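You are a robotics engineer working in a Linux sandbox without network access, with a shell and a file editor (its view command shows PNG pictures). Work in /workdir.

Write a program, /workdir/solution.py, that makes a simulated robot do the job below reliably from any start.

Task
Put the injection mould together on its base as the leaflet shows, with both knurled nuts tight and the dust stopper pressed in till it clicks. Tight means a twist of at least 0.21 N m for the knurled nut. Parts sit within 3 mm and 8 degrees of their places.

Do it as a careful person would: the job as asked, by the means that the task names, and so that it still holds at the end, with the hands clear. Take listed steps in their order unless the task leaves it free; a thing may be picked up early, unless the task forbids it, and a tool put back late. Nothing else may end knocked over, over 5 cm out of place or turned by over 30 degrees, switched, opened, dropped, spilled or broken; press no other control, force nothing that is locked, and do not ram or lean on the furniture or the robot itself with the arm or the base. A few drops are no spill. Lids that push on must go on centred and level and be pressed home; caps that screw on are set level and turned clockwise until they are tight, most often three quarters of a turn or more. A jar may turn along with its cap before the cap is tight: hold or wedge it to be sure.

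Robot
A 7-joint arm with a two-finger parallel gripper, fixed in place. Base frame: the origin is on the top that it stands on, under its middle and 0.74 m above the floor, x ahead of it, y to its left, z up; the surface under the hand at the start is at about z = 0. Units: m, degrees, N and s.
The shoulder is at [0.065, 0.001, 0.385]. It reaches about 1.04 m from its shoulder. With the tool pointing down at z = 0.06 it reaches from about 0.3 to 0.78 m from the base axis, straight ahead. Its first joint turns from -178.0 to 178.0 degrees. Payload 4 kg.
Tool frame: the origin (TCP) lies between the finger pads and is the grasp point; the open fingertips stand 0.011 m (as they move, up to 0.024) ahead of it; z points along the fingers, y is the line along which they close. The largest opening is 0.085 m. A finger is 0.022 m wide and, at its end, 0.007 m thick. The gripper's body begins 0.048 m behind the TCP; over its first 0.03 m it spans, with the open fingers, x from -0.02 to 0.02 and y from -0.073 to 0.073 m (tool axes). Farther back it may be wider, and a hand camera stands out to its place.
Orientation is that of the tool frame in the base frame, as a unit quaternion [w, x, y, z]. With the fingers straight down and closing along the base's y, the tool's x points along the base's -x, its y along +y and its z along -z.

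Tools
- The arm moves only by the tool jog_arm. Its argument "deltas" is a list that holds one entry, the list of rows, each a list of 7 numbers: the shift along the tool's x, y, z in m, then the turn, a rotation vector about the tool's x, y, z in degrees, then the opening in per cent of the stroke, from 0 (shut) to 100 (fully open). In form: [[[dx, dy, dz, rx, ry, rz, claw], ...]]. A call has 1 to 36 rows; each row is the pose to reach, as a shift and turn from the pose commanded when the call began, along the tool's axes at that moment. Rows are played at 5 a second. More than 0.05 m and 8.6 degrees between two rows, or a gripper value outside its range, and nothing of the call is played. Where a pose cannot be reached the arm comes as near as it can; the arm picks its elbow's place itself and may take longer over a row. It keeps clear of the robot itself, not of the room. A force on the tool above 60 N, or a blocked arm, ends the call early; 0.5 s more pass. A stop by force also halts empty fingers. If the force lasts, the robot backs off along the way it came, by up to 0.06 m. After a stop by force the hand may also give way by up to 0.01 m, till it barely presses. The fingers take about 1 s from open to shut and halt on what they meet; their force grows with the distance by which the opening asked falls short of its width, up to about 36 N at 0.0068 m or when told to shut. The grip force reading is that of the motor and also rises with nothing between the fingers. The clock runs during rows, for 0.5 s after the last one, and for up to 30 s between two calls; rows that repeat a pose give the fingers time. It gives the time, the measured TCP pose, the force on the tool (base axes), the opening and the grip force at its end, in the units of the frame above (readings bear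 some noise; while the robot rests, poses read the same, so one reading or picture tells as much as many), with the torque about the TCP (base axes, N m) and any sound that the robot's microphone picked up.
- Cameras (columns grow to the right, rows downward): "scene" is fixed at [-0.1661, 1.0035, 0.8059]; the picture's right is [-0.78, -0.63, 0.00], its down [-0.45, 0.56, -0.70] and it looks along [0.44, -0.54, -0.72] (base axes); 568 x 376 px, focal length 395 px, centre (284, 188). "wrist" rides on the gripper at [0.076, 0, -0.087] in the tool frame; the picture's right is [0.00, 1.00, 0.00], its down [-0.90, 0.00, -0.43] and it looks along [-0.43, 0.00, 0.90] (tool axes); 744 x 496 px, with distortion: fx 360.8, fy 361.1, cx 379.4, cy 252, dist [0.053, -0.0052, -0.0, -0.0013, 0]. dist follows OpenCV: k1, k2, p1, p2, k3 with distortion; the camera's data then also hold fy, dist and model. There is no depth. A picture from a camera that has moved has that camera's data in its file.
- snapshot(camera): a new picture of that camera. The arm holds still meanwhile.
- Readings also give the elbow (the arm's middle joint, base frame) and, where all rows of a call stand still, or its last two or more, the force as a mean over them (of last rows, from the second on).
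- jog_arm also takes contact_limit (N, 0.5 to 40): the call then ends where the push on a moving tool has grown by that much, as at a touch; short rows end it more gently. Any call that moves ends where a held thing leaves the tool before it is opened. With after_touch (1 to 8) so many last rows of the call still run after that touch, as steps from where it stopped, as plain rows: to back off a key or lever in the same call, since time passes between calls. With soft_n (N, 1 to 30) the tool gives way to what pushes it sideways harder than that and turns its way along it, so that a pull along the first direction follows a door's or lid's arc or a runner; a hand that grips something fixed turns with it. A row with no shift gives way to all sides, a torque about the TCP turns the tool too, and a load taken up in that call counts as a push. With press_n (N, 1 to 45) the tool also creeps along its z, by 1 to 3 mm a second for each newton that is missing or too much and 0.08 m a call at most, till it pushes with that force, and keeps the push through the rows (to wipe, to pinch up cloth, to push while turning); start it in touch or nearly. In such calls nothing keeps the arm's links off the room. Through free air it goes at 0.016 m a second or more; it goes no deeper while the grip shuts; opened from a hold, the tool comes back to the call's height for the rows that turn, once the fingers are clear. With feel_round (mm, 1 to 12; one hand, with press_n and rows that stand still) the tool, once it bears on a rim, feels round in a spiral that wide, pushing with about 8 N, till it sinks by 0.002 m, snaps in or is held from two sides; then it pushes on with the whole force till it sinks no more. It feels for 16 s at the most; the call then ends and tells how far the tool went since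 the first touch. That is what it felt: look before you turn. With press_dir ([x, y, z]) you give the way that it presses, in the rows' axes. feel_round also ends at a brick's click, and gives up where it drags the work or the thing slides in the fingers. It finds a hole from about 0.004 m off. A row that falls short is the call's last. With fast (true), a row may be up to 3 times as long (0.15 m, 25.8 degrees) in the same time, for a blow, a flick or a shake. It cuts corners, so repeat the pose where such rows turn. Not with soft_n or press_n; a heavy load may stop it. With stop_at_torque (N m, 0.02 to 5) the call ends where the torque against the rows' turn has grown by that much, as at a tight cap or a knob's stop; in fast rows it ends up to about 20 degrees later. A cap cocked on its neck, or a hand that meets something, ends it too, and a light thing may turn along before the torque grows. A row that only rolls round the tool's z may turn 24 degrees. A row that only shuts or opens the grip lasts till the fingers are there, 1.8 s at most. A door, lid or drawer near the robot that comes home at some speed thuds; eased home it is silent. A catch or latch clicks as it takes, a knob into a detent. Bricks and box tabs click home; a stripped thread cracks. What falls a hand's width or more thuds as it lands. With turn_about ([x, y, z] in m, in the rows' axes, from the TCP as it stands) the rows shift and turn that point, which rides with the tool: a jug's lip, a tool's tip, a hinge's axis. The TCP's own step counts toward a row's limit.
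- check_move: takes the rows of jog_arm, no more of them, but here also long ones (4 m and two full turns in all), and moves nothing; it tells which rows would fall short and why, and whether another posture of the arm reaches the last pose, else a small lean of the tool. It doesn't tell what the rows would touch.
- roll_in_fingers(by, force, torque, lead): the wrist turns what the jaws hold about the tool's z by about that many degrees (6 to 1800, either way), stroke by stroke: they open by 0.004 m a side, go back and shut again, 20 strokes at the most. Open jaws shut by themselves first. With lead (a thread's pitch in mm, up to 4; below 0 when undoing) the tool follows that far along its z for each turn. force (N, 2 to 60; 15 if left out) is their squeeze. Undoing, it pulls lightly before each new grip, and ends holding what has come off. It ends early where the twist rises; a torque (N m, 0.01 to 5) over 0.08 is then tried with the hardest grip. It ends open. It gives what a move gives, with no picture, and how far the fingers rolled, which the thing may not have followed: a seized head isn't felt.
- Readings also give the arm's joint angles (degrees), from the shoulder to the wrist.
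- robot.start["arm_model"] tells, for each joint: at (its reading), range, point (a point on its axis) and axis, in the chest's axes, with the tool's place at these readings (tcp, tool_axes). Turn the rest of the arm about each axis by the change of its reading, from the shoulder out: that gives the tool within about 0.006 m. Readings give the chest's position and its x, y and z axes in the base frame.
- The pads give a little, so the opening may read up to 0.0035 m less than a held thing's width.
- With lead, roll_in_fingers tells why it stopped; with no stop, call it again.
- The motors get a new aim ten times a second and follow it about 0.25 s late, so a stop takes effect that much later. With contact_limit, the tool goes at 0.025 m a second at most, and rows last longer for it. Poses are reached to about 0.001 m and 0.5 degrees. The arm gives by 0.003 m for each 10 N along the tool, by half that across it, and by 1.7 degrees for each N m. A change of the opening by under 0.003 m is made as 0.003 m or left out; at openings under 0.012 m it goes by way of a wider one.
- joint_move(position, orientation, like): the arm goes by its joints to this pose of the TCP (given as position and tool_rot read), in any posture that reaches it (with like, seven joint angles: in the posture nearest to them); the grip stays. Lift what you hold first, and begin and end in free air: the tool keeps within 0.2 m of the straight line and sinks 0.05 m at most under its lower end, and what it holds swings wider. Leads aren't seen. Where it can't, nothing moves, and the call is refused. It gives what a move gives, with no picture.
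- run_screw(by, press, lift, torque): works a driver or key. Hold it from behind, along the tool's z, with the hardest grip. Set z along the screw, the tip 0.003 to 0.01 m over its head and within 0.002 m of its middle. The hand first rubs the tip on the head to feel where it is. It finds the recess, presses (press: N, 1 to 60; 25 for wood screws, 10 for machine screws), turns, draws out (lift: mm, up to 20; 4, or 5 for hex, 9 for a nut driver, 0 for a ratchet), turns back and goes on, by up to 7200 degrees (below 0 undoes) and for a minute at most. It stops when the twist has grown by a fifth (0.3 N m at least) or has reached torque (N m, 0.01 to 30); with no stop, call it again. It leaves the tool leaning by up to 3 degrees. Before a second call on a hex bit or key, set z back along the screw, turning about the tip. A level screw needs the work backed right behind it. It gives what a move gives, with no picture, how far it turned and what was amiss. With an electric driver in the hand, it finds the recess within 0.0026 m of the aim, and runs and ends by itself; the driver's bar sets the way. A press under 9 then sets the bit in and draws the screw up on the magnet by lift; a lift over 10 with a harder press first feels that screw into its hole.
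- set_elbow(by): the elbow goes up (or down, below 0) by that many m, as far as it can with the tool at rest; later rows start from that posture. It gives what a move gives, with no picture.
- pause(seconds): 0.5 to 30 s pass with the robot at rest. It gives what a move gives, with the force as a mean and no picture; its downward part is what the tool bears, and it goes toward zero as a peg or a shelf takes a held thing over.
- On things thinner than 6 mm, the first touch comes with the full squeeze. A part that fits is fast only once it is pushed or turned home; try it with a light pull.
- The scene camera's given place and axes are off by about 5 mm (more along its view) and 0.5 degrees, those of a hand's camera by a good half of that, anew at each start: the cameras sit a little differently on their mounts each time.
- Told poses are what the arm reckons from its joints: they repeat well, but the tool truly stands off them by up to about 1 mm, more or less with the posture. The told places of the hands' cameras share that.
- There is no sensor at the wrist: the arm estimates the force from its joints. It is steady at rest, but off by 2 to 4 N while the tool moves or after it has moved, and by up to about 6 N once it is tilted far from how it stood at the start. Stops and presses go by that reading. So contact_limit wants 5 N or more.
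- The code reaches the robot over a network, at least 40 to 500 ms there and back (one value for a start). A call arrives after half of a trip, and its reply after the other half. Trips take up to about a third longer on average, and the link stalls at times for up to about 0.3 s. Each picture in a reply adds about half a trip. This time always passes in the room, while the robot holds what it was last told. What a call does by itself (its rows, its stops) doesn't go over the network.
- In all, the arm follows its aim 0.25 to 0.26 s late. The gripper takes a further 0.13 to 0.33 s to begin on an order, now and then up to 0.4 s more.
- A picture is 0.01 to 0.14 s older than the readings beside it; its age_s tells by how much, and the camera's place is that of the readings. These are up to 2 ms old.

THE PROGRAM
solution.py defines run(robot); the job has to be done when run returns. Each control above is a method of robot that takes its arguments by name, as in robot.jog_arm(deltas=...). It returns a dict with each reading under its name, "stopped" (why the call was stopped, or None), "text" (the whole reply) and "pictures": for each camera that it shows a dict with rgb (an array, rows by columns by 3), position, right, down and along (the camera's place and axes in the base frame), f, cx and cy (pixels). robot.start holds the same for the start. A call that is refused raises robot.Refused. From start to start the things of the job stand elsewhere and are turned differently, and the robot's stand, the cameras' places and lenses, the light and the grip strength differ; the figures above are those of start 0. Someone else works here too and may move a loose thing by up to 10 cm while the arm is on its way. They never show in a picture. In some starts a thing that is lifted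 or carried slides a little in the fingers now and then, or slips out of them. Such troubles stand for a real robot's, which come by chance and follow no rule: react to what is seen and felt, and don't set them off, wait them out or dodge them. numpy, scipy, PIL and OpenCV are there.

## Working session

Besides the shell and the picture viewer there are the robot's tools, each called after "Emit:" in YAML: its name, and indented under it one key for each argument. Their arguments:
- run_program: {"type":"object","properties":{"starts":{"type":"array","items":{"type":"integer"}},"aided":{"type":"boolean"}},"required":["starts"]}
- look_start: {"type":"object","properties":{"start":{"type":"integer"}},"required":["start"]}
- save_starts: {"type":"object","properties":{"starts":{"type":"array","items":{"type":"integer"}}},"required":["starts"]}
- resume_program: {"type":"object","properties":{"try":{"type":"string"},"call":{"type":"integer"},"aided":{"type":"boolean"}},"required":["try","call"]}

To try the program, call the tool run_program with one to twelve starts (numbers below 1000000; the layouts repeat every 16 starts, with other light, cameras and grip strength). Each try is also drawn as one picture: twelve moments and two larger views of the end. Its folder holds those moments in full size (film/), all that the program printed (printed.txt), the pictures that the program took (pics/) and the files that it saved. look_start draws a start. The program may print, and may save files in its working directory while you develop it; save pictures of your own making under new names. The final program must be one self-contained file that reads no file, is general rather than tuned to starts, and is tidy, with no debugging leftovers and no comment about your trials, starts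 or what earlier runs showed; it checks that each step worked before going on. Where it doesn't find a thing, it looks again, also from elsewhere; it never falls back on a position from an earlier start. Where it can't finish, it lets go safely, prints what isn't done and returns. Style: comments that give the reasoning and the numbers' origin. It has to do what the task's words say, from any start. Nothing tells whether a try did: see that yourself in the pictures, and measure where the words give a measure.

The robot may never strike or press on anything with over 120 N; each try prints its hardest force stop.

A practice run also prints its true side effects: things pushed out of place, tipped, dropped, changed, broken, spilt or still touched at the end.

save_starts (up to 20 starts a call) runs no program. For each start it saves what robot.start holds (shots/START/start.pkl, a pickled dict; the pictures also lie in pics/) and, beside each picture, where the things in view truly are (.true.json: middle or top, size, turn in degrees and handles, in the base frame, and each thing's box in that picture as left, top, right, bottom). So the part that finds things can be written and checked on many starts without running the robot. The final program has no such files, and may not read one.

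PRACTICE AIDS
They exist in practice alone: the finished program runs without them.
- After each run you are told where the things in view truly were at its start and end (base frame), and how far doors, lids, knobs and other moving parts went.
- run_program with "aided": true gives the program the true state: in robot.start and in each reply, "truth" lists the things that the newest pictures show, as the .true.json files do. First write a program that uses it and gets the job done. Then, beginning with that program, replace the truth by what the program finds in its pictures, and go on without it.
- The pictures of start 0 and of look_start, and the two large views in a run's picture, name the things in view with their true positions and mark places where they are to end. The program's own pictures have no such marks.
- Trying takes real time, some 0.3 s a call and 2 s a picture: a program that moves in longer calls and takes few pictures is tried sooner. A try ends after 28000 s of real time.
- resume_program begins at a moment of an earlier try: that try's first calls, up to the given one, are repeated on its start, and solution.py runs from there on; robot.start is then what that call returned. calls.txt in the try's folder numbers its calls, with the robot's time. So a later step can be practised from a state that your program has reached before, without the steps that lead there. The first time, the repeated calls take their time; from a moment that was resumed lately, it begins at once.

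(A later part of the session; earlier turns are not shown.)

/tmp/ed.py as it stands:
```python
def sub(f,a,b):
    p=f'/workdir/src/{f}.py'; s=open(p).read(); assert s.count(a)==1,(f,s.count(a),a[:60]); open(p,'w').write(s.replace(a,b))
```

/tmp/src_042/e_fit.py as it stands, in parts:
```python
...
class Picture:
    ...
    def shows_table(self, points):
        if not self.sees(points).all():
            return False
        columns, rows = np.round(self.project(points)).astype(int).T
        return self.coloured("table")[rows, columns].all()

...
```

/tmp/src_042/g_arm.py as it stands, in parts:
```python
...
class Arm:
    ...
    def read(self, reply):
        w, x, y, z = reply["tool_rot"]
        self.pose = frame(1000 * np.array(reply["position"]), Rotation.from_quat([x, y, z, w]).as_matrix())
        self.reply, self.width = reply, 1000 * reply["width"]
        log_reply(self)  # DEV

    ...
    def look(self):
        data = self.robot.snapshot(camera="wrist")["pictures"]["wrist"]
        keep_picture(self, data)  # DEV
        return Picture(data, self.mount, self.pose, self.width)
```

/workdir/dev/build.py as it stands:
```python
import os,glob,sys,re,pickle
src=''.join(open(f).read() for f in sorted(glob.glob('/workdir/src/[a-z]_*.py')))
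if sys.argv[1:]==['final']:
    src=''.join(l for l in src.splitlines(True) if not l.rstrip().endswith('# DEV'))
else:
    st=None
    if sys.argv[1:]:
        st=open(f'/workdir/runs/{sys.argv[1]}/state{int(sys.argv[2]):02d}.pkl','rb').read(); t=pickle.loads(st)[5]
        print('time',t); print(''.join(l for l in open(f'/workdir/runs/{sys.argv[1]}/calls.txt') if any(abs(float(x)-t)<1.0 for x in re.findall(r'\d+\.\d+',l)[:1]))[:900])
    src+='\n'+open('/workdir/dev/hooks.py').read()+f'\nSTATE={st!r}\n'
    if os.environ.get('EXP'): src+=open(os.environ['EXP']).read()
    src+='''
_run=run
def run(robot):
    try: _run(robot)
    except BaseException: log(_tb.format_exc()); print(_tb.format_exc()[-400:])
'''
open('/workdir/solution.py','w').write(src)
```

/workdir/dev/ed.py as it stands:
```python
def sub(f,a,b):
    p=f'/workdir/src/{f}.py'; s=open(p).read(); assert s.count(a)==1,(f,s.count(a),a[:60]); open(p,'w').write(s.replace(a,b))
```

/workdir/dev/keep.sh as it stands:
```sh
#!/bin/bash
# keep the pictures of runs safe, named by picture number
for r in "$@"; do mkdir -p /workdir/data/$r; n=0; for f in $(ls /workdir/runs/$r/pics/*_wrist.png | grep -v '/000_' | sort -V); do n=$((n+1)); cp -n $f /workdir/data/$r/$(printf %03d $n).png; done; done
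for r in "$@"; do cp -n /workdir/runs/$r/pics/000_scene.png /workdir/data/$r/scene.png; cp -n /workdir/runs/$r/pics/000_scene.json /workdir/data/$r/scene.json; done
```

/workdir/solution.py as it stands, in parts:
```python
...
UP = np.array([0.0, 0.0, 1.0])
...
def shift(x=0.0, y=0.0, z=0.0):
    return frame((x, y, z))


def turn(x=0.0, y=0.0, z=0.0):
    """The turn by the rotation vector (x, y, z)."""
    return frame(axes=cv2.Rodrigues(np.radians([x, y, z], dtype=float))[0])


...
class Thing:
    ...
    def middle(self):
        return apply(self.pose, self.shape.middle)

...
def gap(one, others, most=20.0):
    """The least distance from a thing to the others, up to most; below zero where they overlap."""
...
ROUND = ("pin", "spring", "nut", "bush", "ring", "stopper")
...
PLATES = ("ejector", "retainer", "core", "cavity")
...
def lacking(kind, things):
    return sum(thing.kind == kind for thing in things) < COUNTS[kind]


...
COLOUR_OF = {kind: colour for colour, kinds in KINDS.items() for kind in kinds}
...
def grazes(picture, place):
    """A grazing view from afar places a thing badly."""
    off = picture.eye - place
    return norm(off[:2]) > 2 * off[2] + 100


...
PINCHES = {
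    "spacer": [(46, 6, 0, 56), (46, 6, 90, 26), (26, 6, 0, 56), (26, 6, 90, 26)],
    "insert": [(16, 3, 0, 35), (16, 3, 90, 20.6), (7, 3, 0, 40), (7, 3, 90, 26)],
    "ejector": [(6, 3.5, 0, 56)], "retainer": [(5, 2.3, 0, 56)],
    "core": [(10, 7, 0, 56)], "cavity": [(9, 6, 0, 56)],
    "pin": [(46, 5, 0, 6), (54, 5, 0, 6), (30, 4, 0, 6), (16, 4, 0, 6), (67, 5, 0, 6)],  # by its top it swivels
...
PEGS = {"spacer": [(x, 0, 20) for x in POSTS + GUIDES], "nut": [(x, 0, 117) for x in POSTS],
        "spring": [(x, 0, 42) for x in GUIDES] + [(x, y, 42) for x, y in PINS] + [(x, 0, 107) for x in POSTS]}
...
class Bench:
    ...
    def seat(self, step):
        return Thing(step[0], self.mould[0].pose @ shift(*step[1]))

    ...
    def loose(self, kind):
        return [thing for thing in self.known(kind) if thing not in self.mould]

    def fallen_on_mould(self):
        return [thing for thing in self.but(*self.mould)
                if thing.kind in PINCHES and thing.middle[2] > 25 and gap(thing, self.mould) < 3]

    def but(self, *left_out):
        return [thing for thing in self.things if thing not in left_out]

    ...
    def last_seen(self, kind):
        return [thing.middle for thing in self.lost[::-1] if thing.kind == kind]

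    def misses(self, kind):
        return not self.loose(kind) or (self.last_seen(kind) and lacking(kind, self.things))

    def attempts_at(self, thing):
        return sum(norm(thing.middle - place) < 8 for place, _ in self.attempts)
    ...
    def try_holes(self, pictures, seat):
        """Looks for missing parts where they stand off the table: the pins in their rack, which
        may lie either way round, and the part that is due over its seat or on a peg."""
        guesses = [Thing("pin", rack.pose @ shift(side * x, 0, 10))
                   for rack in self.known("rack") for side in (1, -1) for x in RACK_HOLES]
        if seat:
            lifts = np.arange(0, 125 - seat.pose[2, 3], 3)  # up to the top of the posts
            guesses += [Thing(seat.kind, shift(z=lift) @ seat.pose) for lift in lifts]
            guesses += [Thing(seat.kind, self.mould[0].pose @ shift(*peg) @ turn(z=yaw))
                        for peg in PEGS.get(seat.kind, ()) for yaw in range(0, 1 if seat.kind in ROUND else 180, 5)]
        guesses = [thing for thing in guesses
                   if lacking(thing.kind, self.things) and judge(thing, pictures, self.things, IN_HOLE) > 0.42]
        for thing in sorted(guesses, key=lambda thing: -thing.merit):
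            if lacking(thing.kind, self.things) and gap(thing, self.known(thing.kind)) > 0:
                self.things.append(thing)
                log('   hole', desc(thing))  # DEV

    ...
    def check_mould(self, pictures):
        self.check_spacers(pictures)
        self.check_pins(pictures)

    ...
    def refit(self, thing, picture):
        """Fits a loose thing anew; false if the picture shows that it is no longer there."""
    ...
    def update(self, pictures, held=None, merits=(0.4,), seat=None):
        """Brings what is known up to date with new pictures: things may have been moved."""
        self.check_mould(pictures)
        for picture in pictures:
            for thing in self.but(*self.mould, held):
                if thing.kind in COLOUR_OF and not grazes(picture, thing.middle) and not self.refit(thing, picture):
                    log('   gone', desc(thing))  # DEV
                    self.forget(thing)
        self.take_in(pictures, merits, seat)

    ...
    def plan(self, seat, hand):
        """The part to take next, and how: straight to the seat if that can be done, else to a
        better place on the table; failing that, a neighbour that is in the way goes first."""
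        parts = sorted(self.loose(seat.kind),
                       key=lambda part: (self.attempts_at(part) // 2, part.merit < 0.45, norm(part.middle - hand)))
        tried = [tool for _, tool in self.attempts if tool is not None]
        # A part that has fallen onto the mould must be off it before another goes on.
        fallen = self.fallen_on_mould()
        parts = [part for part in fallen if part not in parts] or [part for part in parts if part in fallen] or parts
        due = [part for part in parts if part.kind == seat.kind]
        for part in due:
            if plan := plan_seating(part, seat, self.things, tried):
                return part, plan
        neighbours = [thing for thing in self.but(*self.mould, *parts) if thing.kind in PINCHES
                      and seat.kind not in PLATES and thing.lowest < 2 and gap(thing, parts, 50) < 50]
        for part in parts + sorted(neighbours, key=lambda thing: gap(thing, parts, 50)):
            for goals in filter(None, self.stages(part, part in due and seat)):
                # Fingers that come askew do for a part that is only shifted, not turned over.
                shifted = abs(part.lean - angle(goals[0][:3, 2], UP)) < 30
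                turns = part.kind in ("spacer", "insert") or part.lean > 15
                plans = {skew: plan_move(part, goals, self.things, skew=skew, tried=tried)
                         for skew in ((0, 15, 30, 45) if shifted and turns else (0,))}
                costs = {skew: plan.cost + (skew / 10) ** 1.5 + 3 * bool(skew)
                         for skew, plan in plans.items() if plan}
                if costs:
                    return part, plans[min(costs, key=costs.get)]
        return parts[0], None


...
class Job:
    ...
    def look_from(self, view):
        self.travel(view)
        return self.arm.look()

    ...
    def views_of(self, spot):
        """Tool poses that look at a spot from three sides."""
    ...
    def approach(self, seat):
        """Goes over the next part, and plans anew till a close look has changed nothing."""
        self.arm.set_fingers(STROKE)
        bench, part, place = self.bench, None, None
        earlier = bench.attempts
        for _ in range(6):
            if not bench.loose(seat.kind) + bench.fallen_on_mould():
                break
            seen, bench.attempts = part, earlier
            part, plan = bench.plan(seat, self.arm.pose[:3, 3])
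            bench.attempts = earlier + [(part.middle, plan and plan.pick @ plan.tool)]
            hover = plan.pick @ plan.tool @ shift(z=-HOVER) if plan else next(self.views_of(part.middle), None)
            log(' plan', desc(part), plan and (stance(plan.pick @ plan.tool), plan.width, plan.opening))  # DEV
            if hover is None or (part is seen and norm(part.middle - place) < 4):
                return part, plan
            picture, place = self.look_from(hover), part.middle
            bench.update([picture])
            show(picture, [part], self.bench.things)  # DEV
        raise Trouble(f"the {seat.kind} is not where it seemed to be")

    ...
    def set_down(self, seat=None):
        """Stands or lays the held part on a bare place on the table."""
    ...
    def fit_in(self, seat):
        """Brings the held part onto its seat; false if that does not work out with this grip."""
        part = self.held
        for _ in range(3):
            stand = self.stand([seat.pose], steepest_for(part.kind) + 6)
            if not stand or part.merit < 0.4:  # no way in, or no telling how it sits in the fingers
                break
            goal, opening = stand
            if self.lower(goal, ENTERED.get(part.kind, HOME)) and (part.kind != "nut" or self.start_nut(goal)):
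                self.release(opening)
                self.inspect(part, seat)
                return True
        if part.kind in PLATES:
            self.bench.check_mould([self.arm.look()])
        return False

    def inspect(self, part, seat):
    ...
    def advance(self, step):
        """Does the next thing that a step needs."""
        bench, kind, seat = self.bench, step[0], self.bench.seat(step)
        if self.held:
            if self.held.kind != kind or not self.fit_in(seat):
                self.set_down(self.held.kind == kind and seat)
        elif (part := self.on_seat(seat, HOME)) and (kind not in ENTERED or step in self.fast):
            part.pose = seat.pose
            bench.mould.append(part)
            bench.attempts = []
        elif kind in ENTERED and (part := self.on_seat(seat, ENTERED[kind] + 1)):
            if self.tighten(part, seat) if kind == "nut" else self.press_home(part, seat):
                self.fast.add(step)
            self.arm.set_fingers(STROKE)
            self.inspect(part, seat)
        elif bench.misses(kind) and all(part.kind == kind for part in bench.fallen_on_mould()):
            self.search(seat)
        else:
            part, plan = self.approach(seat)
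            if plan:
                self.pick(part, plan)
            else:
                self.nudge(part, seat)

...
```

```bash
cd /workdir; cat > /tmp/e.py <<'EOF'
exec(open('/workdir/dev/ed.py').read())
sub('j_job','''        if part.kind in PLATES:
            self.bench.check_mould([self.arm.look()])
        return False
''','''        return False
''')
sub('j_job','''                self.set_down(self.held.kind == kind and seat)
''','''                self.set_down(self.held.kind == kind and seat)
                if kind in ("ejector", "retainer"):  # a turned spacer or a toppled pin may be to blame
                    bench.check_mould([self.look_from(view) for view in self.views_of(seat.middle + 30 * UP)])
''')
sub('i_bench','''        parts = [part for part in fallen if part not in parts] or [part for part in parts if part in fallen] or parts
''','''        parts = ([part for part in fallen if part not in parts] or [part for part in parts if part in fallen]
                 or parts)
''')
sub('i_bench','''            guesses += [Thing(seat.kind, self.mould[0].pose @ shift(*peg) @ turn(z=yaw))
                        for peg in PEGS.get(seat.kind, ()) for yaw in range(0, 1 if seat.kind in ROUND else 180, 5)]
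''','''            yaws = [0] if seat.kind in ROUND else range(0, 180, 5)
            guesses += [Thing(seat.kind, self.mould[0].pose @ shift(*peg) @ turn(z=yaw))
                        for peg in PEGS.get(seat.kind, ()) for yaw in yaws]
''')
EOF
python /tmp/e.py; python dev/build.py final; awk 'length>115{print FILENAME":"FNR": "length": "$0}' solution.py; grep -n 'DEV\|log(\|show(\|DBG\|SLIP\|SEARCHED' solution.py; python -m pyflakes solution.py 2>&1 | head; cat src/g_arm.py; sed -n 1,120p src/e_fit.py
```

```text
solution.py:1517: 116:                 if thing.kind in COLOUR_OF and not grazes(picture, thing.middle) and not self.refit(thing, picture):
371:        logs = np.log(cv2.GaussianBlur(plain, (0, 0), 0.9) + 8)
python3.13: No module named pyflakes


# ---------------------------------------------------------------------------------------------
# The arm. Its sizes are those of robot.start["arm_model"].
# ---------------------------------------------------------------------------------------------
SHOULDER = np.array([60.0, 0.0, 385.0])
UPPER_ARM, FOREARM = 421.0, 315.0
HAND_LENGTH = 309.5     # from the wrist joint to the TCP
STROKE = 85.0
DOWN = turn(x=180)      # fingers down, camera toward +x
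ROW_MM, ROW_DEGREES = 44.0, 7.5  # a little under what jog_arm takes
ROLL, BEND, TWIST = 4, 5, 6      # places in a stance


def forearm(distance, bearing, height):
    """The frame at the wrist whose z points back along the forearm, with the elbow up."""
    rise = height - SHOULDER[2]
    stretch = np.hypot(distance, rise)
    corner = np.arccos(np.clip((FOREARM ** 2 + stretch ** 2 - UPPER_ARM ** 2) / (2 * FOREARM * stretch), -1, 1))
    return (shift(*SHOULDER) @ turn(z=bearing) @ shift(distance, 0, rise)
            @ turn(y=np.degrees(corner - np.arctan2(rise, distance)) - 90))


def stance(pose):
    """A tool pose in terms that suit the arm: the wrist's distance, bearing and height, a small
    sideways lean that is left to the elbow, and the angles of the wrist's three joints."""
    wrist = apply(pose, (0, 0, -HAND_LENGTH))
    x, y, _ = wrist - SHOULDER
    place = np.hypot(x, y), np.degrees(np.arctan2(y, x)), wrist[2]
    local = inv(forearm(*place)) @ pose @ DOWN
    side = np.clip(np.degrees(np.arctan2(-local[1, 2], abs(local[2, 2]))), -4, 4)
    local = turn(x=-side) @ local
    roll = wrap(np.degrees(np.arctan2(local[1, 2].round(6), local[0, 2])), 180) if abs(side) == 4 else 0.0
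    local = turn(z=-roll) @ local
    bend = np.degrees(np.arctan2(local[0, 2], local[2, 2]))
    return np.array([*place, side, roll, bend, yaw_of(turn(y=-bend) @ local)])


def pose_of(stance):
    *place, side, roll, bend, twist = stance
    wrist = turn(x=side) @ turn(z=roll) @ turn(y=bend) @ turn(z=twist)
    return forearm(*place) @ wrist @ DOWN @ shift(z=HAND_LENGTH)


def leaning(distance, bearing, height, lean):
    """The tool pose with the wrist so far out and the TCP so high, leaning away from the robot."""
    pose = shift(*SHOULDER) @ turn(z=bearing) @ shift(distance) @ turn(y=-lean) @ DOWN @ shift(z=HAND_LENGTH)
    return shift(z=height - pose[2, 3]) @ pose


def reachable(pose):
    """The elbow's range lets the wrist be 243 to 735 mm from the shoulder, here and on its way up;
    the wrist bends by 117 and twists by 175 degrees either way. All are kept with a margin. To the
    left, the stand's pole is in the arm's way."""
    distance, bearing, height, _, _, bend, twist = stance(pose)
    rise = height - SHOULDER[2]
    return (np.hypot(distance, np.clip(rise, 0, 100)) > 252 and np.hypot(distance, rise) < 728
            and -168 < bearing < 115 and abs(bend) < 112 and abs(twist) < 160)


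def straight(start, end, step=ROW_MM):
    """Poses along the straight way from start (left out) to end."""
    spin = turn_of(inv(start) @ end)
    way = end[:3, 3] - start[:3, 3]
    count = int(max(norm(way) / step, norm(spin) / ROW_DEGREES)) + 1
    return [shift(*way * k / count) @ start @ turn(*spin * k / count) for k in range(1, count + 1)]


def sweep(start, end):
    """Poses from one stance (left out) to another: the way that the joints would take."""
    count = 1
    while True:
        poses = [pose_of(start + (end - start) * k / count) for k in range(count + 1)]
        steps = [inv(a) @ b for a, b in zip(poses, poses[1:])]
        excess = max(max(norm(s[:3, 3]) / ROW_MM, norm(turn_of(s)) / ROW_DEGREES) for s in steps)
        if excess <= 1:
            return poses[1:]
        count = int(count * excess) + 1


class Arm:
    """Rows count from the pose last commanded, the aim, which no reply tells. The joints move in
    small steps, so the measured pose lies round the aim at random; a Kalman filter tracks it."""
    SCATTER = np.diag(np.square([0.35, 0.35, 0.5, 0.2, 0.2, 0.2]))  # mm and degrees, as measured

    def __init__(self, robot):
        self.robot, self.mount, self.opening = robot, Mount(), STROKE
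        self.restart(robot.start)

    def read(self, reply):
        w, x, y, z = reply["tool_rot"]
        self.pose = frame(1000 * np.array(reply["position"]), Rotation.from_quat([x, y, z, w]).as_matrix())
        self.reply, self.width = reply, 1000 * reply["width"]
        log_reply(self)  # DEV

    def restart(self, reply):
        """After a call that chose its own end, only the measured pose tells where the aim is."""
        self.read(reply)
        self.aim, self.doubt = self.pose, 9 * self.SCATTER

    def track(self, aim, free):
        """Carries the doubt over to a new aim; in free air, the measured pose corrects it."""
        back = inv(aim) @ self.aim
        carry = np.kron(np.eye(2), back[:3, :3])
        carry[:3, 3:] = np.radians(np.cross(back[:3, 3], back[:3, :3].T).T)
        self.aim, self.doubt = aim, carry @ self.doubt @ carry.T + self.SCATTER / 100
        if free:
            miss = inv(aim) @ self.pose
            gain = self.doubt @ np.linalg.inv(self.doubt + self.SCATTER)
            change = gain @ np.r_[miss[:3, 3], turn_of(miss)]
            self.aim, self.doubt = aim @ shift(*change[:3]) @ turn(*change[3:]), self.doubt - gain @ self.doubt
            log('      . miss', miss[:3, 3], turn_of(miss), 'change', change)  # DEV

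    def stance_near(self, pose):
        """The wrist can reach a pose in two ways, half a turn apart; this is the one it is nearer to."""
        joints, one = np.array(self.reply["joint angles"][4:]), stance(pose)
        other = one * (1, 1, 1, 1, 1, -1, 1) + (0, 0, 0, 0, np.copysign(180, joints[0]), 0, 180)
        near = min(one, other, key=lambda way: abs(way[ROLL] - joints[0]) + 3 * abs(way[BEND] - joints[1]))
        wound = joints[0] + joints[2] - near[ROLL]
        near[TWIST] = wound + wrap(near[TWIST] - wound)
        return near

    def rows(self, poses):
        steps = [inv(self.aim) @ pose for pose in poses]
        return [[[*map(float, step[:3, 3] / 1000), *map(float, turn_of(step)), 100 * self.opening / STROKE]
                 for step in steps]]

    def play(self, poses, **options):
        """Goes through the poses; false if it was stopped or fell short."""
        for first in range(0, len(poses), 22):  # 22 rows turn by less than half a turn
            part = poses[first:first + 22]
            self.read(self.robot.jog_arm(deltas=self.rows(part + part[-1:]), **options))
            miss = inv(self.pose) @ part[-1]
            if self.reply["stopped"] or norm(miss[:3, 3]) > 6 or norm(turn_of(miss)) > 2:
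                self.restart(self.reply)
                return False
            self.track(part[-1], free=not options)
        return True

    def go(self, pose, step=ROW_MM, **options):
        return self.play(straight(self.aim, pose, step), **options)

    def press(self, force, poses=None, **options):
        """Presses straight down, however the tool leans."""
        down = (self.aim[:3, :3].T @ -UP).tolist()
        rows = self.rows(poses or [self.aim] * 10)
        self.restart(self.robot.jog_arm(deltas=rows, press_n=force, press_dir=down, **options))

    def roll(self, by, torque):
        """Turns a nut clockwise, following a pitch of 1 mm; tells why it stopped, if it did."""
        self.restart(self.robot.roll_in_fingers(by=by, force=30, torque=torque, lead=1.0))
        self.opening = self.width
        return self.reply["stopped"] or ""

    def set_fingers(self, opening):
        self.opening = float(np.clip(opening, 0, STROKE))
        self.read(self.robot.jog_arm(deltas=self.rows([self.aim] * 3)))

    def raise_elbow(self):
        """The arm lets its elbow sink sideways over time, which eats up the wrist's range."""
        wrist = self.pose[:3, 3] - HAND_LENGTH * self.pose[:3, 2] - SHOULDER
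        elbow = 1000 * np.array(self.reply["elbow"]) - SHOULDER
        if angle(np.cross(wrist, elbow), np.cross(wrist, UP)) > 20:
            self.restart(self.robot.set_elbow(by=0.3))

    @property
    def tangled(self):
        """The shoulder and the wrist can each take a pose in a second way, with the joints before
        and after their hinge swung half round. Those joints are then close to their ends."""
        joints = self.reply["joint angles"]
        return abs(joints[0] - stance(self.pose)[1]) > 90 or abs(joints[4]) > 120

    def untangle(self):
        """With both hinges nearly straight, those joints turn back while the tool stays on the spot."""
        x, y, z, w = Rotation.from_matrix(self.aim[:3, :3]).as_quat().tolist()
        place, joints = (self.aim[:3, 3] / 1000).tolist(), [float(stance(self.aim)[1]), 8, 0, 122, 0, 15, 0]
        with contextlib.suppress(self.robot.Refused):
            self.restart(self.robot.joint_move(position=place, orientation=[w, x, y, z], like=joints))

    def look(self):
        data = self.robot.snapshot(camera="wrist")["pictures"]["wrist"]
        keep_picture(self, data)  # DEV
        return Picture(data, self.mount, self.pose, self.width)


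# ---------------------------------------------------------------------------------------------
# Pictures, and fitting the shapes' edges to them.
# ---------------------------------------------------------------------------------------------
# Hues against the table's, as tests on (red over green, blue over green).
COLOURS = {
    "table": lambda r, b: (abs(r) < 0.06) & (abs(b) < 0.07),
    "grey": lambda r, b: (b > 0.07) & (b < 0.4) & (r > -0.22) & (r < 0.05),
    "wood": lambda r, b: (r > 0.09) & (r < 0.45) & (b > -0.42) & (b < -0.08),
    "yellow": lambda r, b: (b < -0.36) & (r > -0.15) & (r < 0.55),
    "red": lambda r, b: r > 0.55,
    "blue": lambda r, b: (r < -0.3) & (b > 0.4),
}


class Mount:
    """What is learnt about a camera: where it truly sits, from where it is told to sit, and the
    hue that the table has in its pictures (the logarithms of red and of blue over green)."""

    def __init__(self):
        self.error = np.eye(4)
        self.table = np.zeros(2)

    def learn_table(self, pictures):
        """The table's is the commonest hue. Dark pixels, such as the hand's, count for less."""
        hues = np.vstack([picture.hue[::4, ::4].reshape(-1, 2) for picture in pictures])
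        light = np.concatenate([picture.rgb[::4, ::4].mean(2).ravel() for picture in pictures])
        counts, bins, _ = np.histogram2d(*hues.T, 100, [(-1, 1)] * 2, weights=light * (light < 245))
        peak = bins[list(np.unravel_index(cv2.GaussianBlur(counts, (0, 0), 1.5).argmax(), counts.shape))]
        self.table = np.median(hues[(np.abs(hues - peak) < 0.07).all(1)], 0)


def sharpened(rgb):
    """Cameras blur by 0.7 to 1.3 pixels. All are brought near the sharpest, so that one set of
    thresholds does. The blur shows in how much 2 pixels more of it flatten the strongest edges."""
    steep, flat = (cv2.dilate(np.hypot(cv2.Sobel(grey, -1, 1, 0), cv2.Sobel(grey, -1, 0, 1)), None)
                   for grey in (rgb.mean(2), cv2.GaussianBlur(rgb.mean(2), (0, 0), 2)))
    ratio = np.median((steep / (flat + 1e-3))[flat >= np.percentile(flat, 97)])
    excess = np.clip(4 / max(ratio ** 2 - 1, 1) - 0.75 ** 2, 0, 1.2)
    return np.maximum(rgb + 1.4 * float(excess) * (rgb - cv2.GaussianBlur(rgb, (0, 0), 1.2)), 0)


class Picture:
    def __init__(self, data, mount=None, tool=None, opening=85.0):
        plain = np.asarray(data["rgb"], np.float32)
        self.rgb = sharpened(plain)
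        axes = Rotation.from_matrix(np.c_[data["right"], data["down"], data["along"]]).as_matrix()
        self.told = frame(1000 * np.array(data["position"]), axes)
        self.mount = mount or Mount()
        self.focal = np.array([data["f"], data.get("fy", data["f"])])
        self.centre = np.array([data["cx"], data["cy"]])
        self.lens = np.array(data.get("dist", np.zeros(5)), float)
        self.size = np.array(self.rgb.shape[1::-1])
        self.tool, self.hand = tool, hand_shape(round(opening))
        logs = np.log(cv2.GaussianBlur(plain, (0, 0), 0.9) + 8)
        self.hue, self.masks, self.guesses = logs[..., ::2] - logs[..., 1:2], {}, {}

    @property
    def pose(self):
        return self.told @ self.mount.error

    @property
    def eye(self):
        return self.pose[:3, 3]

    def project(self, points):
        local = apply(inv(self.pose), points)
        # Points behind the camera or far to its side are sent well out of the picture.
        x, y = np.moveaxis(np.clip(local[..., :2] / np.maximum(local[..., 2:], 1e-3), -1.6, 1.6), -1, 0)
        k1, k2, p1, p2, k3 = self.lens
        r = x * x + y * y
        gain = 1 + r * (k1 + r * (k2 + r * k3))
        return self.centre + self.focal * np.stack([x * gain + 2 * p1 * x * y + p2 * (r + 2 * x * x),
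                                                    y * gain + 2 * p2 * x * y + p1 * (r + 2 * y * y)], -1)

    def rays(self, pixels):
        flat = (np.array(pixels, float).reshape(-1, 1, 2) - self.centre) / self.focal
        flat = cv2.undistortPoints(flat, np.eye(3), self.lens).reshape(-1, 2)
        return np.c_[flat, np.ones(len(flat))] @ self.pose[:3, :3].T

    def on_level(self, pixels, z=0.0):
        rays = self.rays(pixels)
        return self.eye + rays * (z - self.eye[2]) / np.minimum(rays[:, 2:], -1e-3)

    def sample(self, pixels, image=None):
        pixels = np.asarray(pixels, np.float32)
        return cv2.remap(self.rgb if image is None else image, pixels[..., 0], pixels[..., 1],
                         cv2.INTER_LINEAR, borderMode=cv2.BORDER_REPLICATE)

    def sees(self, points, others=()):
        """Which points are in the picture and hidden neither by the hand nor by other things."""
        pixels = self.project(points)
        seen = ((pixels > 4) & (pixels < self.size - 5)).all(1)
        if self.tool is not None:
            seen &= ~Thing("hand", self.tool, self.hand).hides(points, self.eye, 1.0)
        for other in others:
            seen &= ~other.hides(points, self.eye, -0.1)
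        return seen

    def coloured(self, colour):
        if colour not in self.masks:
            self.masks[colour] = COLOURS[colour](*np.moveaxis(self.hue - self.mount.table, 2, 0))
        return self.masks[colour]

    def shows_table(self, points):
        if not self.sees(points).all():
            return False
        columns, rows = np.round(self.project(points)).astype(int).T
        return self.coloured("table")[rows, columns].all()

    def shadow(self, shape, pose, grow=0):
        """The mask of the pixels that a shape covers, grown by so many pixels."""
        mask = np.zeros(self.rgb.shape[:2], np.uint8)
        for cage in shape.cages:
            points = apply(pose, cage[:, :3])
            points = points[apply(inv(self.pose), points)[:, 2] > 5]
            if len(points):
                hull = cv2.convexHull(np.round(self.project(points)).astype(np.int32))
                cv2.fillConvexPoly(mask, hull, 1)
```

```bash
cd /workdir; cat > /tmp/e.py <<'EOF'
exec(open('/workdir/dev/ed.py').read())
sub('j_job','''        elif bench.misses(kind) and all(part.kind == kind for part in bench.fallen_on_mould()):
''','''        elif not bench.to_take(kind) or (bench.last_seen(kind) and lacking(kind, bench.things)):
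''')
sub('j_job','''            if not bench.loose(seat.kind) + bench.fallen_on_mould():
''','''            if not bench.to_take(seat.kind):
''')
sub('i_bench','''    def misses(self, kind):
        return not self.loose(kind) or (self.last_seen(kind) and lacking(kind, self.things))

''','')
sub('i_bench','''    def fallen_on_mould(self):
        return [thing for thing in self.but(*self.mould)
                if thing.kind in PINCHES and thing.middle[2] > 25 and gap(thing, self.mould) < 3]
''','''    def to_take(self, kind):
        """The loose parts of a kind. But what has fallen onto the mould must come off it first."""
        fallen = [thing for thing in self.but(*self.mould)
                  if thing.kind in PINCHES and thing.middle[2] > 25 and gap(thing, self.mould) < 3]
        return [thing for thing in fallen if thing.kind != kind] or fallen or self.loose(kind)
''')
sub('i_bench','''        # A part that has fallen onto the mould must be off it before another goes on.
        fallen = self.fallen_on_mould()
        parts = ([part for part in fallen if part not in parts] or [part for part in parts if part in fallen]
                 or parts)
''','')
sub('i_bench','''        parts = sorted(self.loose(seat.kind),''','''        parts = sorted(self.to_take(seat.kind),''')
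sub('i_bench','''            for thing in self.but(*self.mould, held):
                if thing.kind in COLOUR_OF and not grazes(picture, thing.middle) and not self.refit(thing, picture):
''','''            for thing in self.but(*self.mould, held):
                near = thing.kind in COLOUR_OF and not grazes(picture, thing.middle)
                if near and not self.refit(thing, picture):
''')
EOF
python /tmp/e.py; python dev/build.py final; awk 'length>115{print FILENAME":"FNR": "length": "$0}' solution.py; python -c "import ast;ast.parse(open('solution.py').read())"; cp solution.py data/final2.py
```

```text
(no output)
```

Emit:
run_program:
  starts: [96,97,98,99,100,101]

```text
start 96: the program ran to its end; ended at 5175 s after 1331 calls; force stops 0; side effects: none; picture: runs/044_start96/film.png
truly, at the start (base frame, m): ejector plate middle [0.435, 0.539, 0.006], turned 32.0 degrees; retainer plate middle [0.128, 0.391, 0.005], turned 122.0 degrees; core plate middle [0.117, 0.577, 0.01], turned -98.0 degrees; cavity plate middle [0.259, 0.628, 0.009], turned 129.0 degrees; ejector pin middle [0.399, 0.372, 0.048], turned -107.0 degrees; ejector pin middle [0.387, 0.334, 0.048], turned -107.0 degrees; ejector pin middle [0.376, 0.296, 0.048], turned -107.0 degrees; ejector pin middle [0.364, 0.257, 0.048], turned -107.0 degrees; spacer block middle [0.237, 0.824, 0.026], turned -75.0 degrees; core insert middle [0.165, 0.281, 0.01], turned 136.0 degrees; spacer block middle [0.344, 0.835, 0.026], turned 131.0 degrees; return spring middle [0.409, 0.07, 0.015], turned 104.0 degrees; core insert middle [0.351, 0.077, 0.01], turned 54.0 degrees; sprue bush middle [0.386, 0.447, 0.017], turned 36.0 degrees; locating ring middle [0.001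, 0.285, 0.006], turned -67.0 degrees; knurled nut middle [0.259, 0.252, 0.008], turned -126.0 degrees
truly, at the end (base frame, m): ejector plate middle [0.235, 0.424, 0.026], turned 90.0 degrees; retainer plate middle [0.235, 0.424, 0.037], turned 90.0 degrees; core plate middle [0.235, 0.424, 0.082], turned -90.0 degrees; cavity plate middle [0.235, 0.424, 0.101], turned 90.0 degrees; spacer block middle [0.235, 0.354, 0.046], turned -89.0 degrees; spacer block middle [0.235, 0.494, 0.046], turned 87.0 degrees; sprue bush middle [0.235, 0.424, 0.109], turned 53.0 degrees; locating ring middle [0.235, 0.424, 0.116], turned -48.0 degrees; knurled nut middle [0.235, 0.354, 0.118], turned -110.0 degrees; knurled nut middle [0.235, 0.494, 0.118], turned 108.0 degrees; dust stopper middle [0.235, 0.424, 0.129], turned 158.0 degrees; pin block middle [0.367, 0.267, 0.012], turned -107.0 degrees; leaflet middle [0.616, 0.412, 0.133], turned -90.0 degrees
Trying again: the retainer is no longer there.
Trying again: the retainer slipped from the fingers.
Trying again: the pin slipped from the fingers.
Trying again: the fingers missed the pin.
Trying again: the nut slipped from the fingers.
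Trying again: the nut slipped from the fingers.
Trying again: the ring slipped from the fingers.
The mould is together, both nuts are tight and the stopper has clicked in.

start 97: the program ran to its end; ended at 1585 s after 603 calls; force stops 0; side effects: none; picture: runs/044_start97/film.png
truly, at the start (base frame, m): ejector plate middle [0.257, 0.378, 0.006], turned -75.0 degrees; retainer plate middle [0.424, 0.373, 0.005], turned -18.0 degrees; core plate middle [0.38, 0.084, 0.01], turned 156.0 degrees; cavity plate middle [0.15, 0.472, 0.009], turned -88.0 degrees; ejector pin middle [0.593, 0.394, 0.048], turned 1.0 degrees; ejector pin middle [0.633, 0.394, 0.048], turned 1.0 degrees; ejector pin middle [0.673, 0.394, 0.048], turned 1.0 degrees; ejector pin middle [0.713, 0.395, 0.048], turned 1.0 degrees; spacer block middle [0.035, 0.431, 0.026], turned 43.0 degrees; return spring middle [0.578, 0.158, 0.015], turned 70.0 degrees; core insert middle [0.869, 0.114, 0.01], turned -28.0 degrees; spacer block middle [0.065, 0.258, 0.026], turned -133.0 degrees; return spring middle [0.51, 0.13, 0.015], turned -22.0 degrees; core insert middle [0.657, 0.154, 0.01], turned 91.0 degrees; sprue bush middle [0.64, 0.323, 0.017], turned 61.0 degrees; locating ring middle [0.628, 0.247, 0.006], turned -6.0 degrees
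truly, at the end (base frame, m): ejector plate middle [0.476, 0.235, 0.026], turned -180.0 degrees; retainer plate middle [0.476, 0.235, 0.037], turned 0.0 degrees; core plate middle [0.476, 0.234, 0.082], turned 180.0 degrees; cavity plate middle [0.476, 0.235, 0.101], turned -180.0 degrees; spacer block middle [0.406, 0.235, 0.046], turned 0.0 degrees; spacer block middle [0.546, 0.235, 0.046], turned -180.0 degrees; sprue bush middle [0.477, 0.236, 0.109], turned 52.0 degrees; locating ring middle [0.477, 0.236, 0.116], turned -7.0 degrees; knurled nut middle [0.546, 0.235, 0.118], turned -48.0 degrees; knurled nut middle [0.406, 0.235, 0.118], turned -72.0 degrees; dust stopper middle [0.477, 0.236, 0.129], turned -148.0 degrees; pin block middle [0.702, 0.395, 0.012], turned 1.0 degrees; leaflet middle [0.476, 0.619, 0.133], turned 0.0 degrees
Trying again: the insert slipped from the fingers.
The mould is together, both nuts are tight and the stopper has clicked in.

start 98: the program ran to its end; ended at 1896 s after 669 calls; force stops 0; side effects: none; picture: runs/044_start98/film.png
truly, at the start (base frame, m): ejector plate middle [0.849, 0.207, 0.006], turned 91.0 degrees; retainer plate middle [0.464, 0.301, 0.005], turned 127.0 degrees; core plate middle [0.541, 0.388, 0.01], turned 154.0 degrees; cavity plate middle [0.684, 0.209, 0.009], turned -133.0 degrees; ejector pin middle [0.408, -0.052, 0.048], turned -128.0 degrees; ejector pin middle [0.383, -0.083, 0.048], turned -128.0 degrees; ejector pin middle [0.358, -0.114, 0.048], turned -128.0 degrees; ejector pin middle [0.333, -0.146, 0.048], turned -128.0 degrees; spacer block middle [0.674, 0.416, 0.026], turned 137.0 degrees; return spring middle [0.59, 0.13, 0.015], turned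 -173.0 degrees; core insert middle [0.246, -0.024, 0.01], turned -44.0 degrees; spacer block middle [0.582, 0.022, 0.026], turned -109.0 degrees; return spring middle [0.54, -0.115, 0.015], turned 92.0 degrees; core insert middle [0.312, 0.017, 0.01], turned -62.0 degrees; sprue bush middle [0.48, -0.178, 0.017], turned 58.0 degrees; locating ring middle [0.405, -0.324, 0.006], turned -18.0 degrees
truly, at the end (base frame, m): ejector plate middle [0.466, 0.134, 0.026], turned 45.0 degrees; retainer plate middle [0.467, 0.134, 0.037], turned -135.0 degrees; core plate middle [0.466, 0.133, 0.082], turned -135.0 degrees; cavity plate middle [0.466, 0.134, 0.101], turned -135.0 degrees; spacer block middle [0.516, 0.183, 0.046], turned 45.0 degrees; spacer block middle [0.417, 0.084, 0.046], turned -135.0 degrees; sprue bush middle [0.466, 0.133, 0.109], turned 107.0 degrees; locating ring middle [0.466, 0.133, 0.116], turned 39.0 degrees; knurled nut middle [0.516, 0.183, 0.118], turned -104.0 degrees; knurled nut middle [0.417, 0.084, 0.118], turned -40.0 degrees; dust stopper middle [0.466, 0.133, 0.129], turned 51.0 degrees; pin block middle [0.34, -0.138, 0.012], turned -128.0 degrees; leaflet middle [0.745, -0.122, 0.133], turned -134.0 degrees
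Trying again: the spring is no longer there.
The mould is together, both nuts are tight and the stopper has clicked in.

start 99: the program ran to its end; ended at 3006 s after 866 calls; force stops 0; side effects: none; picture: runs/044_start99/film.png
truly, at the start (base frame, m): ejector plate middle [0.498, 0.112, 0.006], turned -15.0 degrees; retainer plate middle [0.583, -0.223, 0.005], turned 2.0 degrees; core plate middle [0.289, -0.112, 0.01], turned -85.0 degrees; cavity plate middle [0.263, 0.116, 0.009], turned -35.0 degrees; ejector pin middle [0.61, -0.027, 0.048], turned -50.0 degrees; ejector pin middle [0.636, -0.058, 0.048], turned -50.0 degrees; ejector pin middle [0.662, -0.088, 0.048], turned -50.0 degrees; ejector pin middle [0.688, -0.119, 0.048], turned -50.0 degrees; spacer block middle [0.295, 0.208, 0.026], turned 105.0 degrees; return spring middle [0.494, -0.029, 0.015], turned 145.0 degrees; core insert middle [0.463, -0.3, 0.01], turned 8.0 degrees; spacer block middle [0.24, 0.014, 0.026], turned -33.0 degrees; return spring middle [0.791, -0.098, 0.015], turned -156.0 degrees; core insert middle [0.823, -0.253, 0.01], turned 166.0 degrees; sprue bush middle [0.694, -0.014, 0.017], turned 155.0 degrees; locating ring middle [0.549, -0.35, 0.006], turned 138.0 degrees
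truly, at the end (base frame, m): ejector plate middle [0.433, -0.1, 0.026], turned -45.0 degrees; retainer plate middle [0.432, -0.1, 0.037], turned -45.0 degrees; core plate middle [0.432, -0.099, 0.082], turned -45.0 degrees; cavity plate middle [0.432, -0.099, 0.101], turned -45.0 degrees; spacer block middle [0.383, -0.05, 0.046], turned -45.0 degrees; spacer block middle [0.482, -0.149, 0.046], turned -44.0 degrees; sprue bush middle [0.433, -0.099, 0.109], turned 142.0 degrees; locating ring middle [0.432, -0.1, 0.116], turned 122.0 degrees; knurled nut middle [0.383, -0.05, 0.118], turned -14.0 degrees; knurled nut middle [0.482, -0.149, 0.118], turned -35.0 degrees; dust stopper middle [0.433, -0.099, 0.129], turned 20.0 degrees; pin block middle [0.681, -0.111, 0.012], turned -50.0 degrees; leaflet middle [0.703, 0.172, 0.133], turned -45.0 degrees
Trying again: the insert is no longer there.
Trying again: the fingers missed the insert.
The mould is together, both nuts are tight and the stopper has clicked in.

start 100: the program ran to its end; ended at 1479 s after 577 calls; force stops 0; side effects: none; picture: runs/044_start100/film.png
truly, at the start (base frame, m): ejector plate middle [0.257, 0.323, 0.006], turned -74.0 degrees; retainer plate middle [0.337, 0.113, 0.005], turned -12.0 degrees; core plate middle [0.274, -0.111, 0.01], turned 124.0 degrees; cavity plate middle [0.466, 0.182, 0.009], turned 133.0 degrees; ejector pin middle [0.644, -0.047, 0.048], turned -50.0 degrees; ejector pin middle [0.67, -0.078, 0.048], turned -50.0 degrees; ejector pin middle [0.696, -0.109, 0.048], turned -50.0 degrees; ejector pin middle [0.721, -0.139, 0.048], turned -50.0 degrees; spacer block middle [0.514, 0.032, 0.026], turned 76.0 degrees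; return spring middle [0.574, 0.057, 0.015], turned 55.0 degrees; core insert middle [0.592, -0.27, 0.01], turned 80.0 degrees; spacer block middle [0.226, 0.049, 0.026], turned -171.0 degrees; return spring middle [0.506, -0.344, 0.015], turned 178.0 degrees; core insert middle [0.512, -0.467, 0.01], turned 143.0 degrees; sprue bush middle [0.539, -0.069, 0.017], turned -165.0 degrees; locating ring middle [0.69, -0.452, 0.006], turned -2.0 degrees
truly, at the end (base frame, m): ejector plate middle [0.468, -0.135, 0.026], turned 135.0 degrees; retainer plate middle [0.468, -0.135, 0.037], turned -45.0 degrees; core plate middle [0.468, -0.135, 0.082], turned 135.0 degrees; cavity plate middle [0.467, -0.135, 0.101], turned 135.0 degrees; spacer block middle [0.517, -0.185, 0.046], turned -45.0 degrees; spacer block middle [0.418, -0.086, 0.046], turned 135.0 degrees; sprue bush middle [0.468, -0.135, 0.109], turned 165.0 degrees; locating ring middle [0.468, -0.135, 0.116], turned -1.0 degrees; knurled nut middle [0.517, -0.185, 0.118], turned 128.0 degrees; knurled nut middle [0.418, -0.086, 0.118], turned -64.0 degrees; dust stopper middle [0.468, -0.135, 0.129], turned 34.0 degrees; pin block middle [0.714, -0.131, 0.012], turned -50.0 degrees; leaflet middle [0.739, 0.136, 0.133], turned -45.0 degrees
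Trying again: the cavity slipped from the fingers.
The mould is together, both nuts are tight and the stopper has clicked in.

start 101: the program ran to its end; ended at 1586 s after 594 calls; force stops 0; side effects: none; picture: runs/044_start101/film.png
truly, at the start (base frame, m): ejector plate middle [0.466, 0.188, 0.006], turned 114.0 degrees; retainer plate middle [0.594, 0.011, 0.005], turned -54.0 degrees; core plate middle [0.302, -0.088, 0.01], turned -5.0 degrees; cavity plate middle [0.423, 0.016, 0.009], turned -19.0 degrees; ejector pin middle [0.689, -0.106, 0.048], turned -45.0 degrees; ejector pin middle [0.717, -0.134, 0.048], turned -45.0 degrees; ejector pin middle [0.745, -0.162, 0.048], turned -45.0 degrees; ejector pin middle [0.774, -0.191, 0.048], turned -45.0 degrees; spacer block middle [0.338, 0.291, 0.026], turned -25.0 degrees; return spring middle [0.496, -0.418, 0.015], turned -170.0 degrees; core insert middle [0.864, -0.326, 0.01], turned -126.0 degrees; spacer block middle [0.262, 0.155, 0.026], turned 13.0 degrees; return spring middle [0.681, -0.379, 0.015], turned -30.0 degrees; core insert middle [0.768, -0.351, 0.01], turned -76.0 degrees; sprue bush middle [0.653, -0.165, 0.017], turned -17.0 degrees; locating ring middle [0.549, -0.319, 0.006], turned 126.0 degrees
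truly, at the end (base frame, m): ejector plate middle [0.503, -0.17, 0.026], turned -45.0 degrees; retainer plate middle [0.503, -0.171, 0.037], turned -45.0 degrees; core plate middle [0.502, -0.17, 0.082], turned -45.0 degrees; cavity plate middle [0.503, -0.17, 0.101], turned -45.0 degrees; spacer block middle [0.453, -0.121, 0.046], turned -45.0 degrees; spacer block middle [0.553, -0.22, 0.046], turned -45.0 degrees; sprue bush middle [0.503, -0.17, 0.109], turned -17.0 degrees; locating ring middle [0.503, -0.171, 0.116], turned 111.0 degrees; knurled nut middle [0.453, -0.121, 0.118], turned -76.0 degrees; knurled nut middle [0.552, -0.22, 0.118], turned 171.0 degrees; dust stopper middle [0.503, -0.17, 0.129], turned -95.0 degrees; pin block middle [0.766, -0.184, 0.012], turned -45.0 degrees; leaflet middle [0.774, 0.108, 0.133], turned -45.0 degrees
The mould is together, both nuts are tight and the stopper has clicked in.
```

```bash
cd /workdir; dev/keep.sh 044_start{96,97,98,99,100,101}; ls runs/044_start96 runs/044_start96/film; ls runs/044_start96/pics | wc -l; tail -5 runs/044_start96/calls.txt
```

```text
runs/044_start96:
calls.txt
film
film.png
pics
printed.txt
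solution.py

runs/044_start96/film:
00_0s.png
01_130s.png
02_208s.png
03_434s.png
04_855s.png
05_1187s.png
06_1655s.png
07_2074s.png
08_2922s.png
09_4059s.png
10_4504s.png
11_5175s.png
630
1327 5163.1 s jog_arm
1328 5167.9 s jog_arm
1329 5170.6 s jog_arm
1330 5171.2 s snapshot
1331 5174.6 s jog_arm
```

View /workdir/runs/044_start96/film.png

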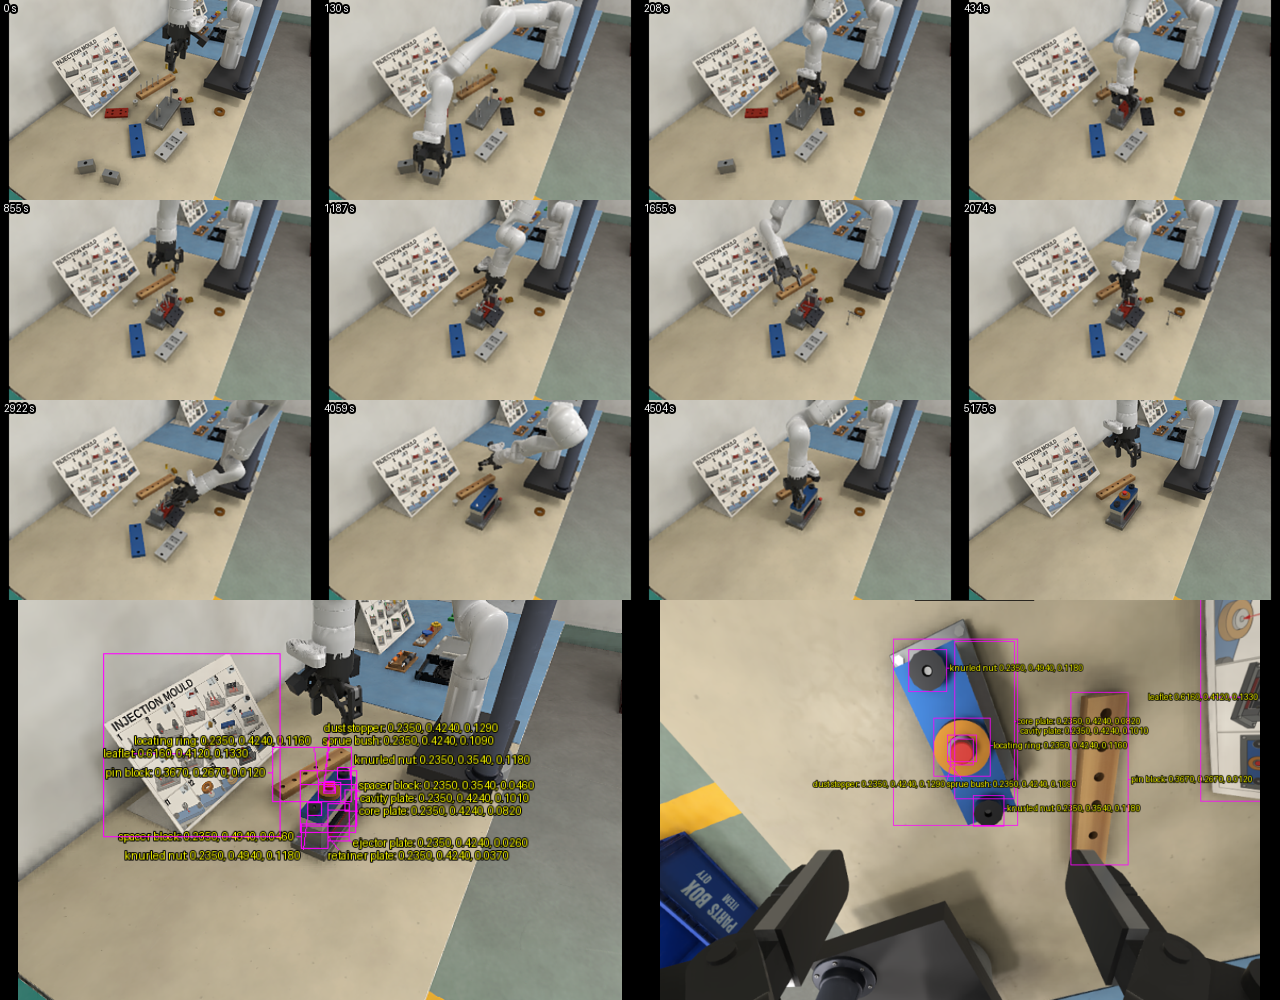

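```bash
cd /workdir; cat > dev/ends.py <<'EOF'
import sys,cv2,numpy as np
ims=[cv2.resize(cv2.imread(f'/workdir/runs/{r}/film.png')[600:],None,fx=.62,fy=.62,interpolation=cv2.INTER_AREA) for r in sys.argv[1:]]
if len(ims)%2: ims.append(ims[0]*0)
cv2.imwrite('/tmp/a.png',np.vstack([np.hstack(ims[k:k+2]) for k in range(0,len(ims),2)]))
EOF
python dev/ends.py 044_start{97,98,99,100,101}; cmp solution.py data/final2.py && echo same
```

```text
same
```

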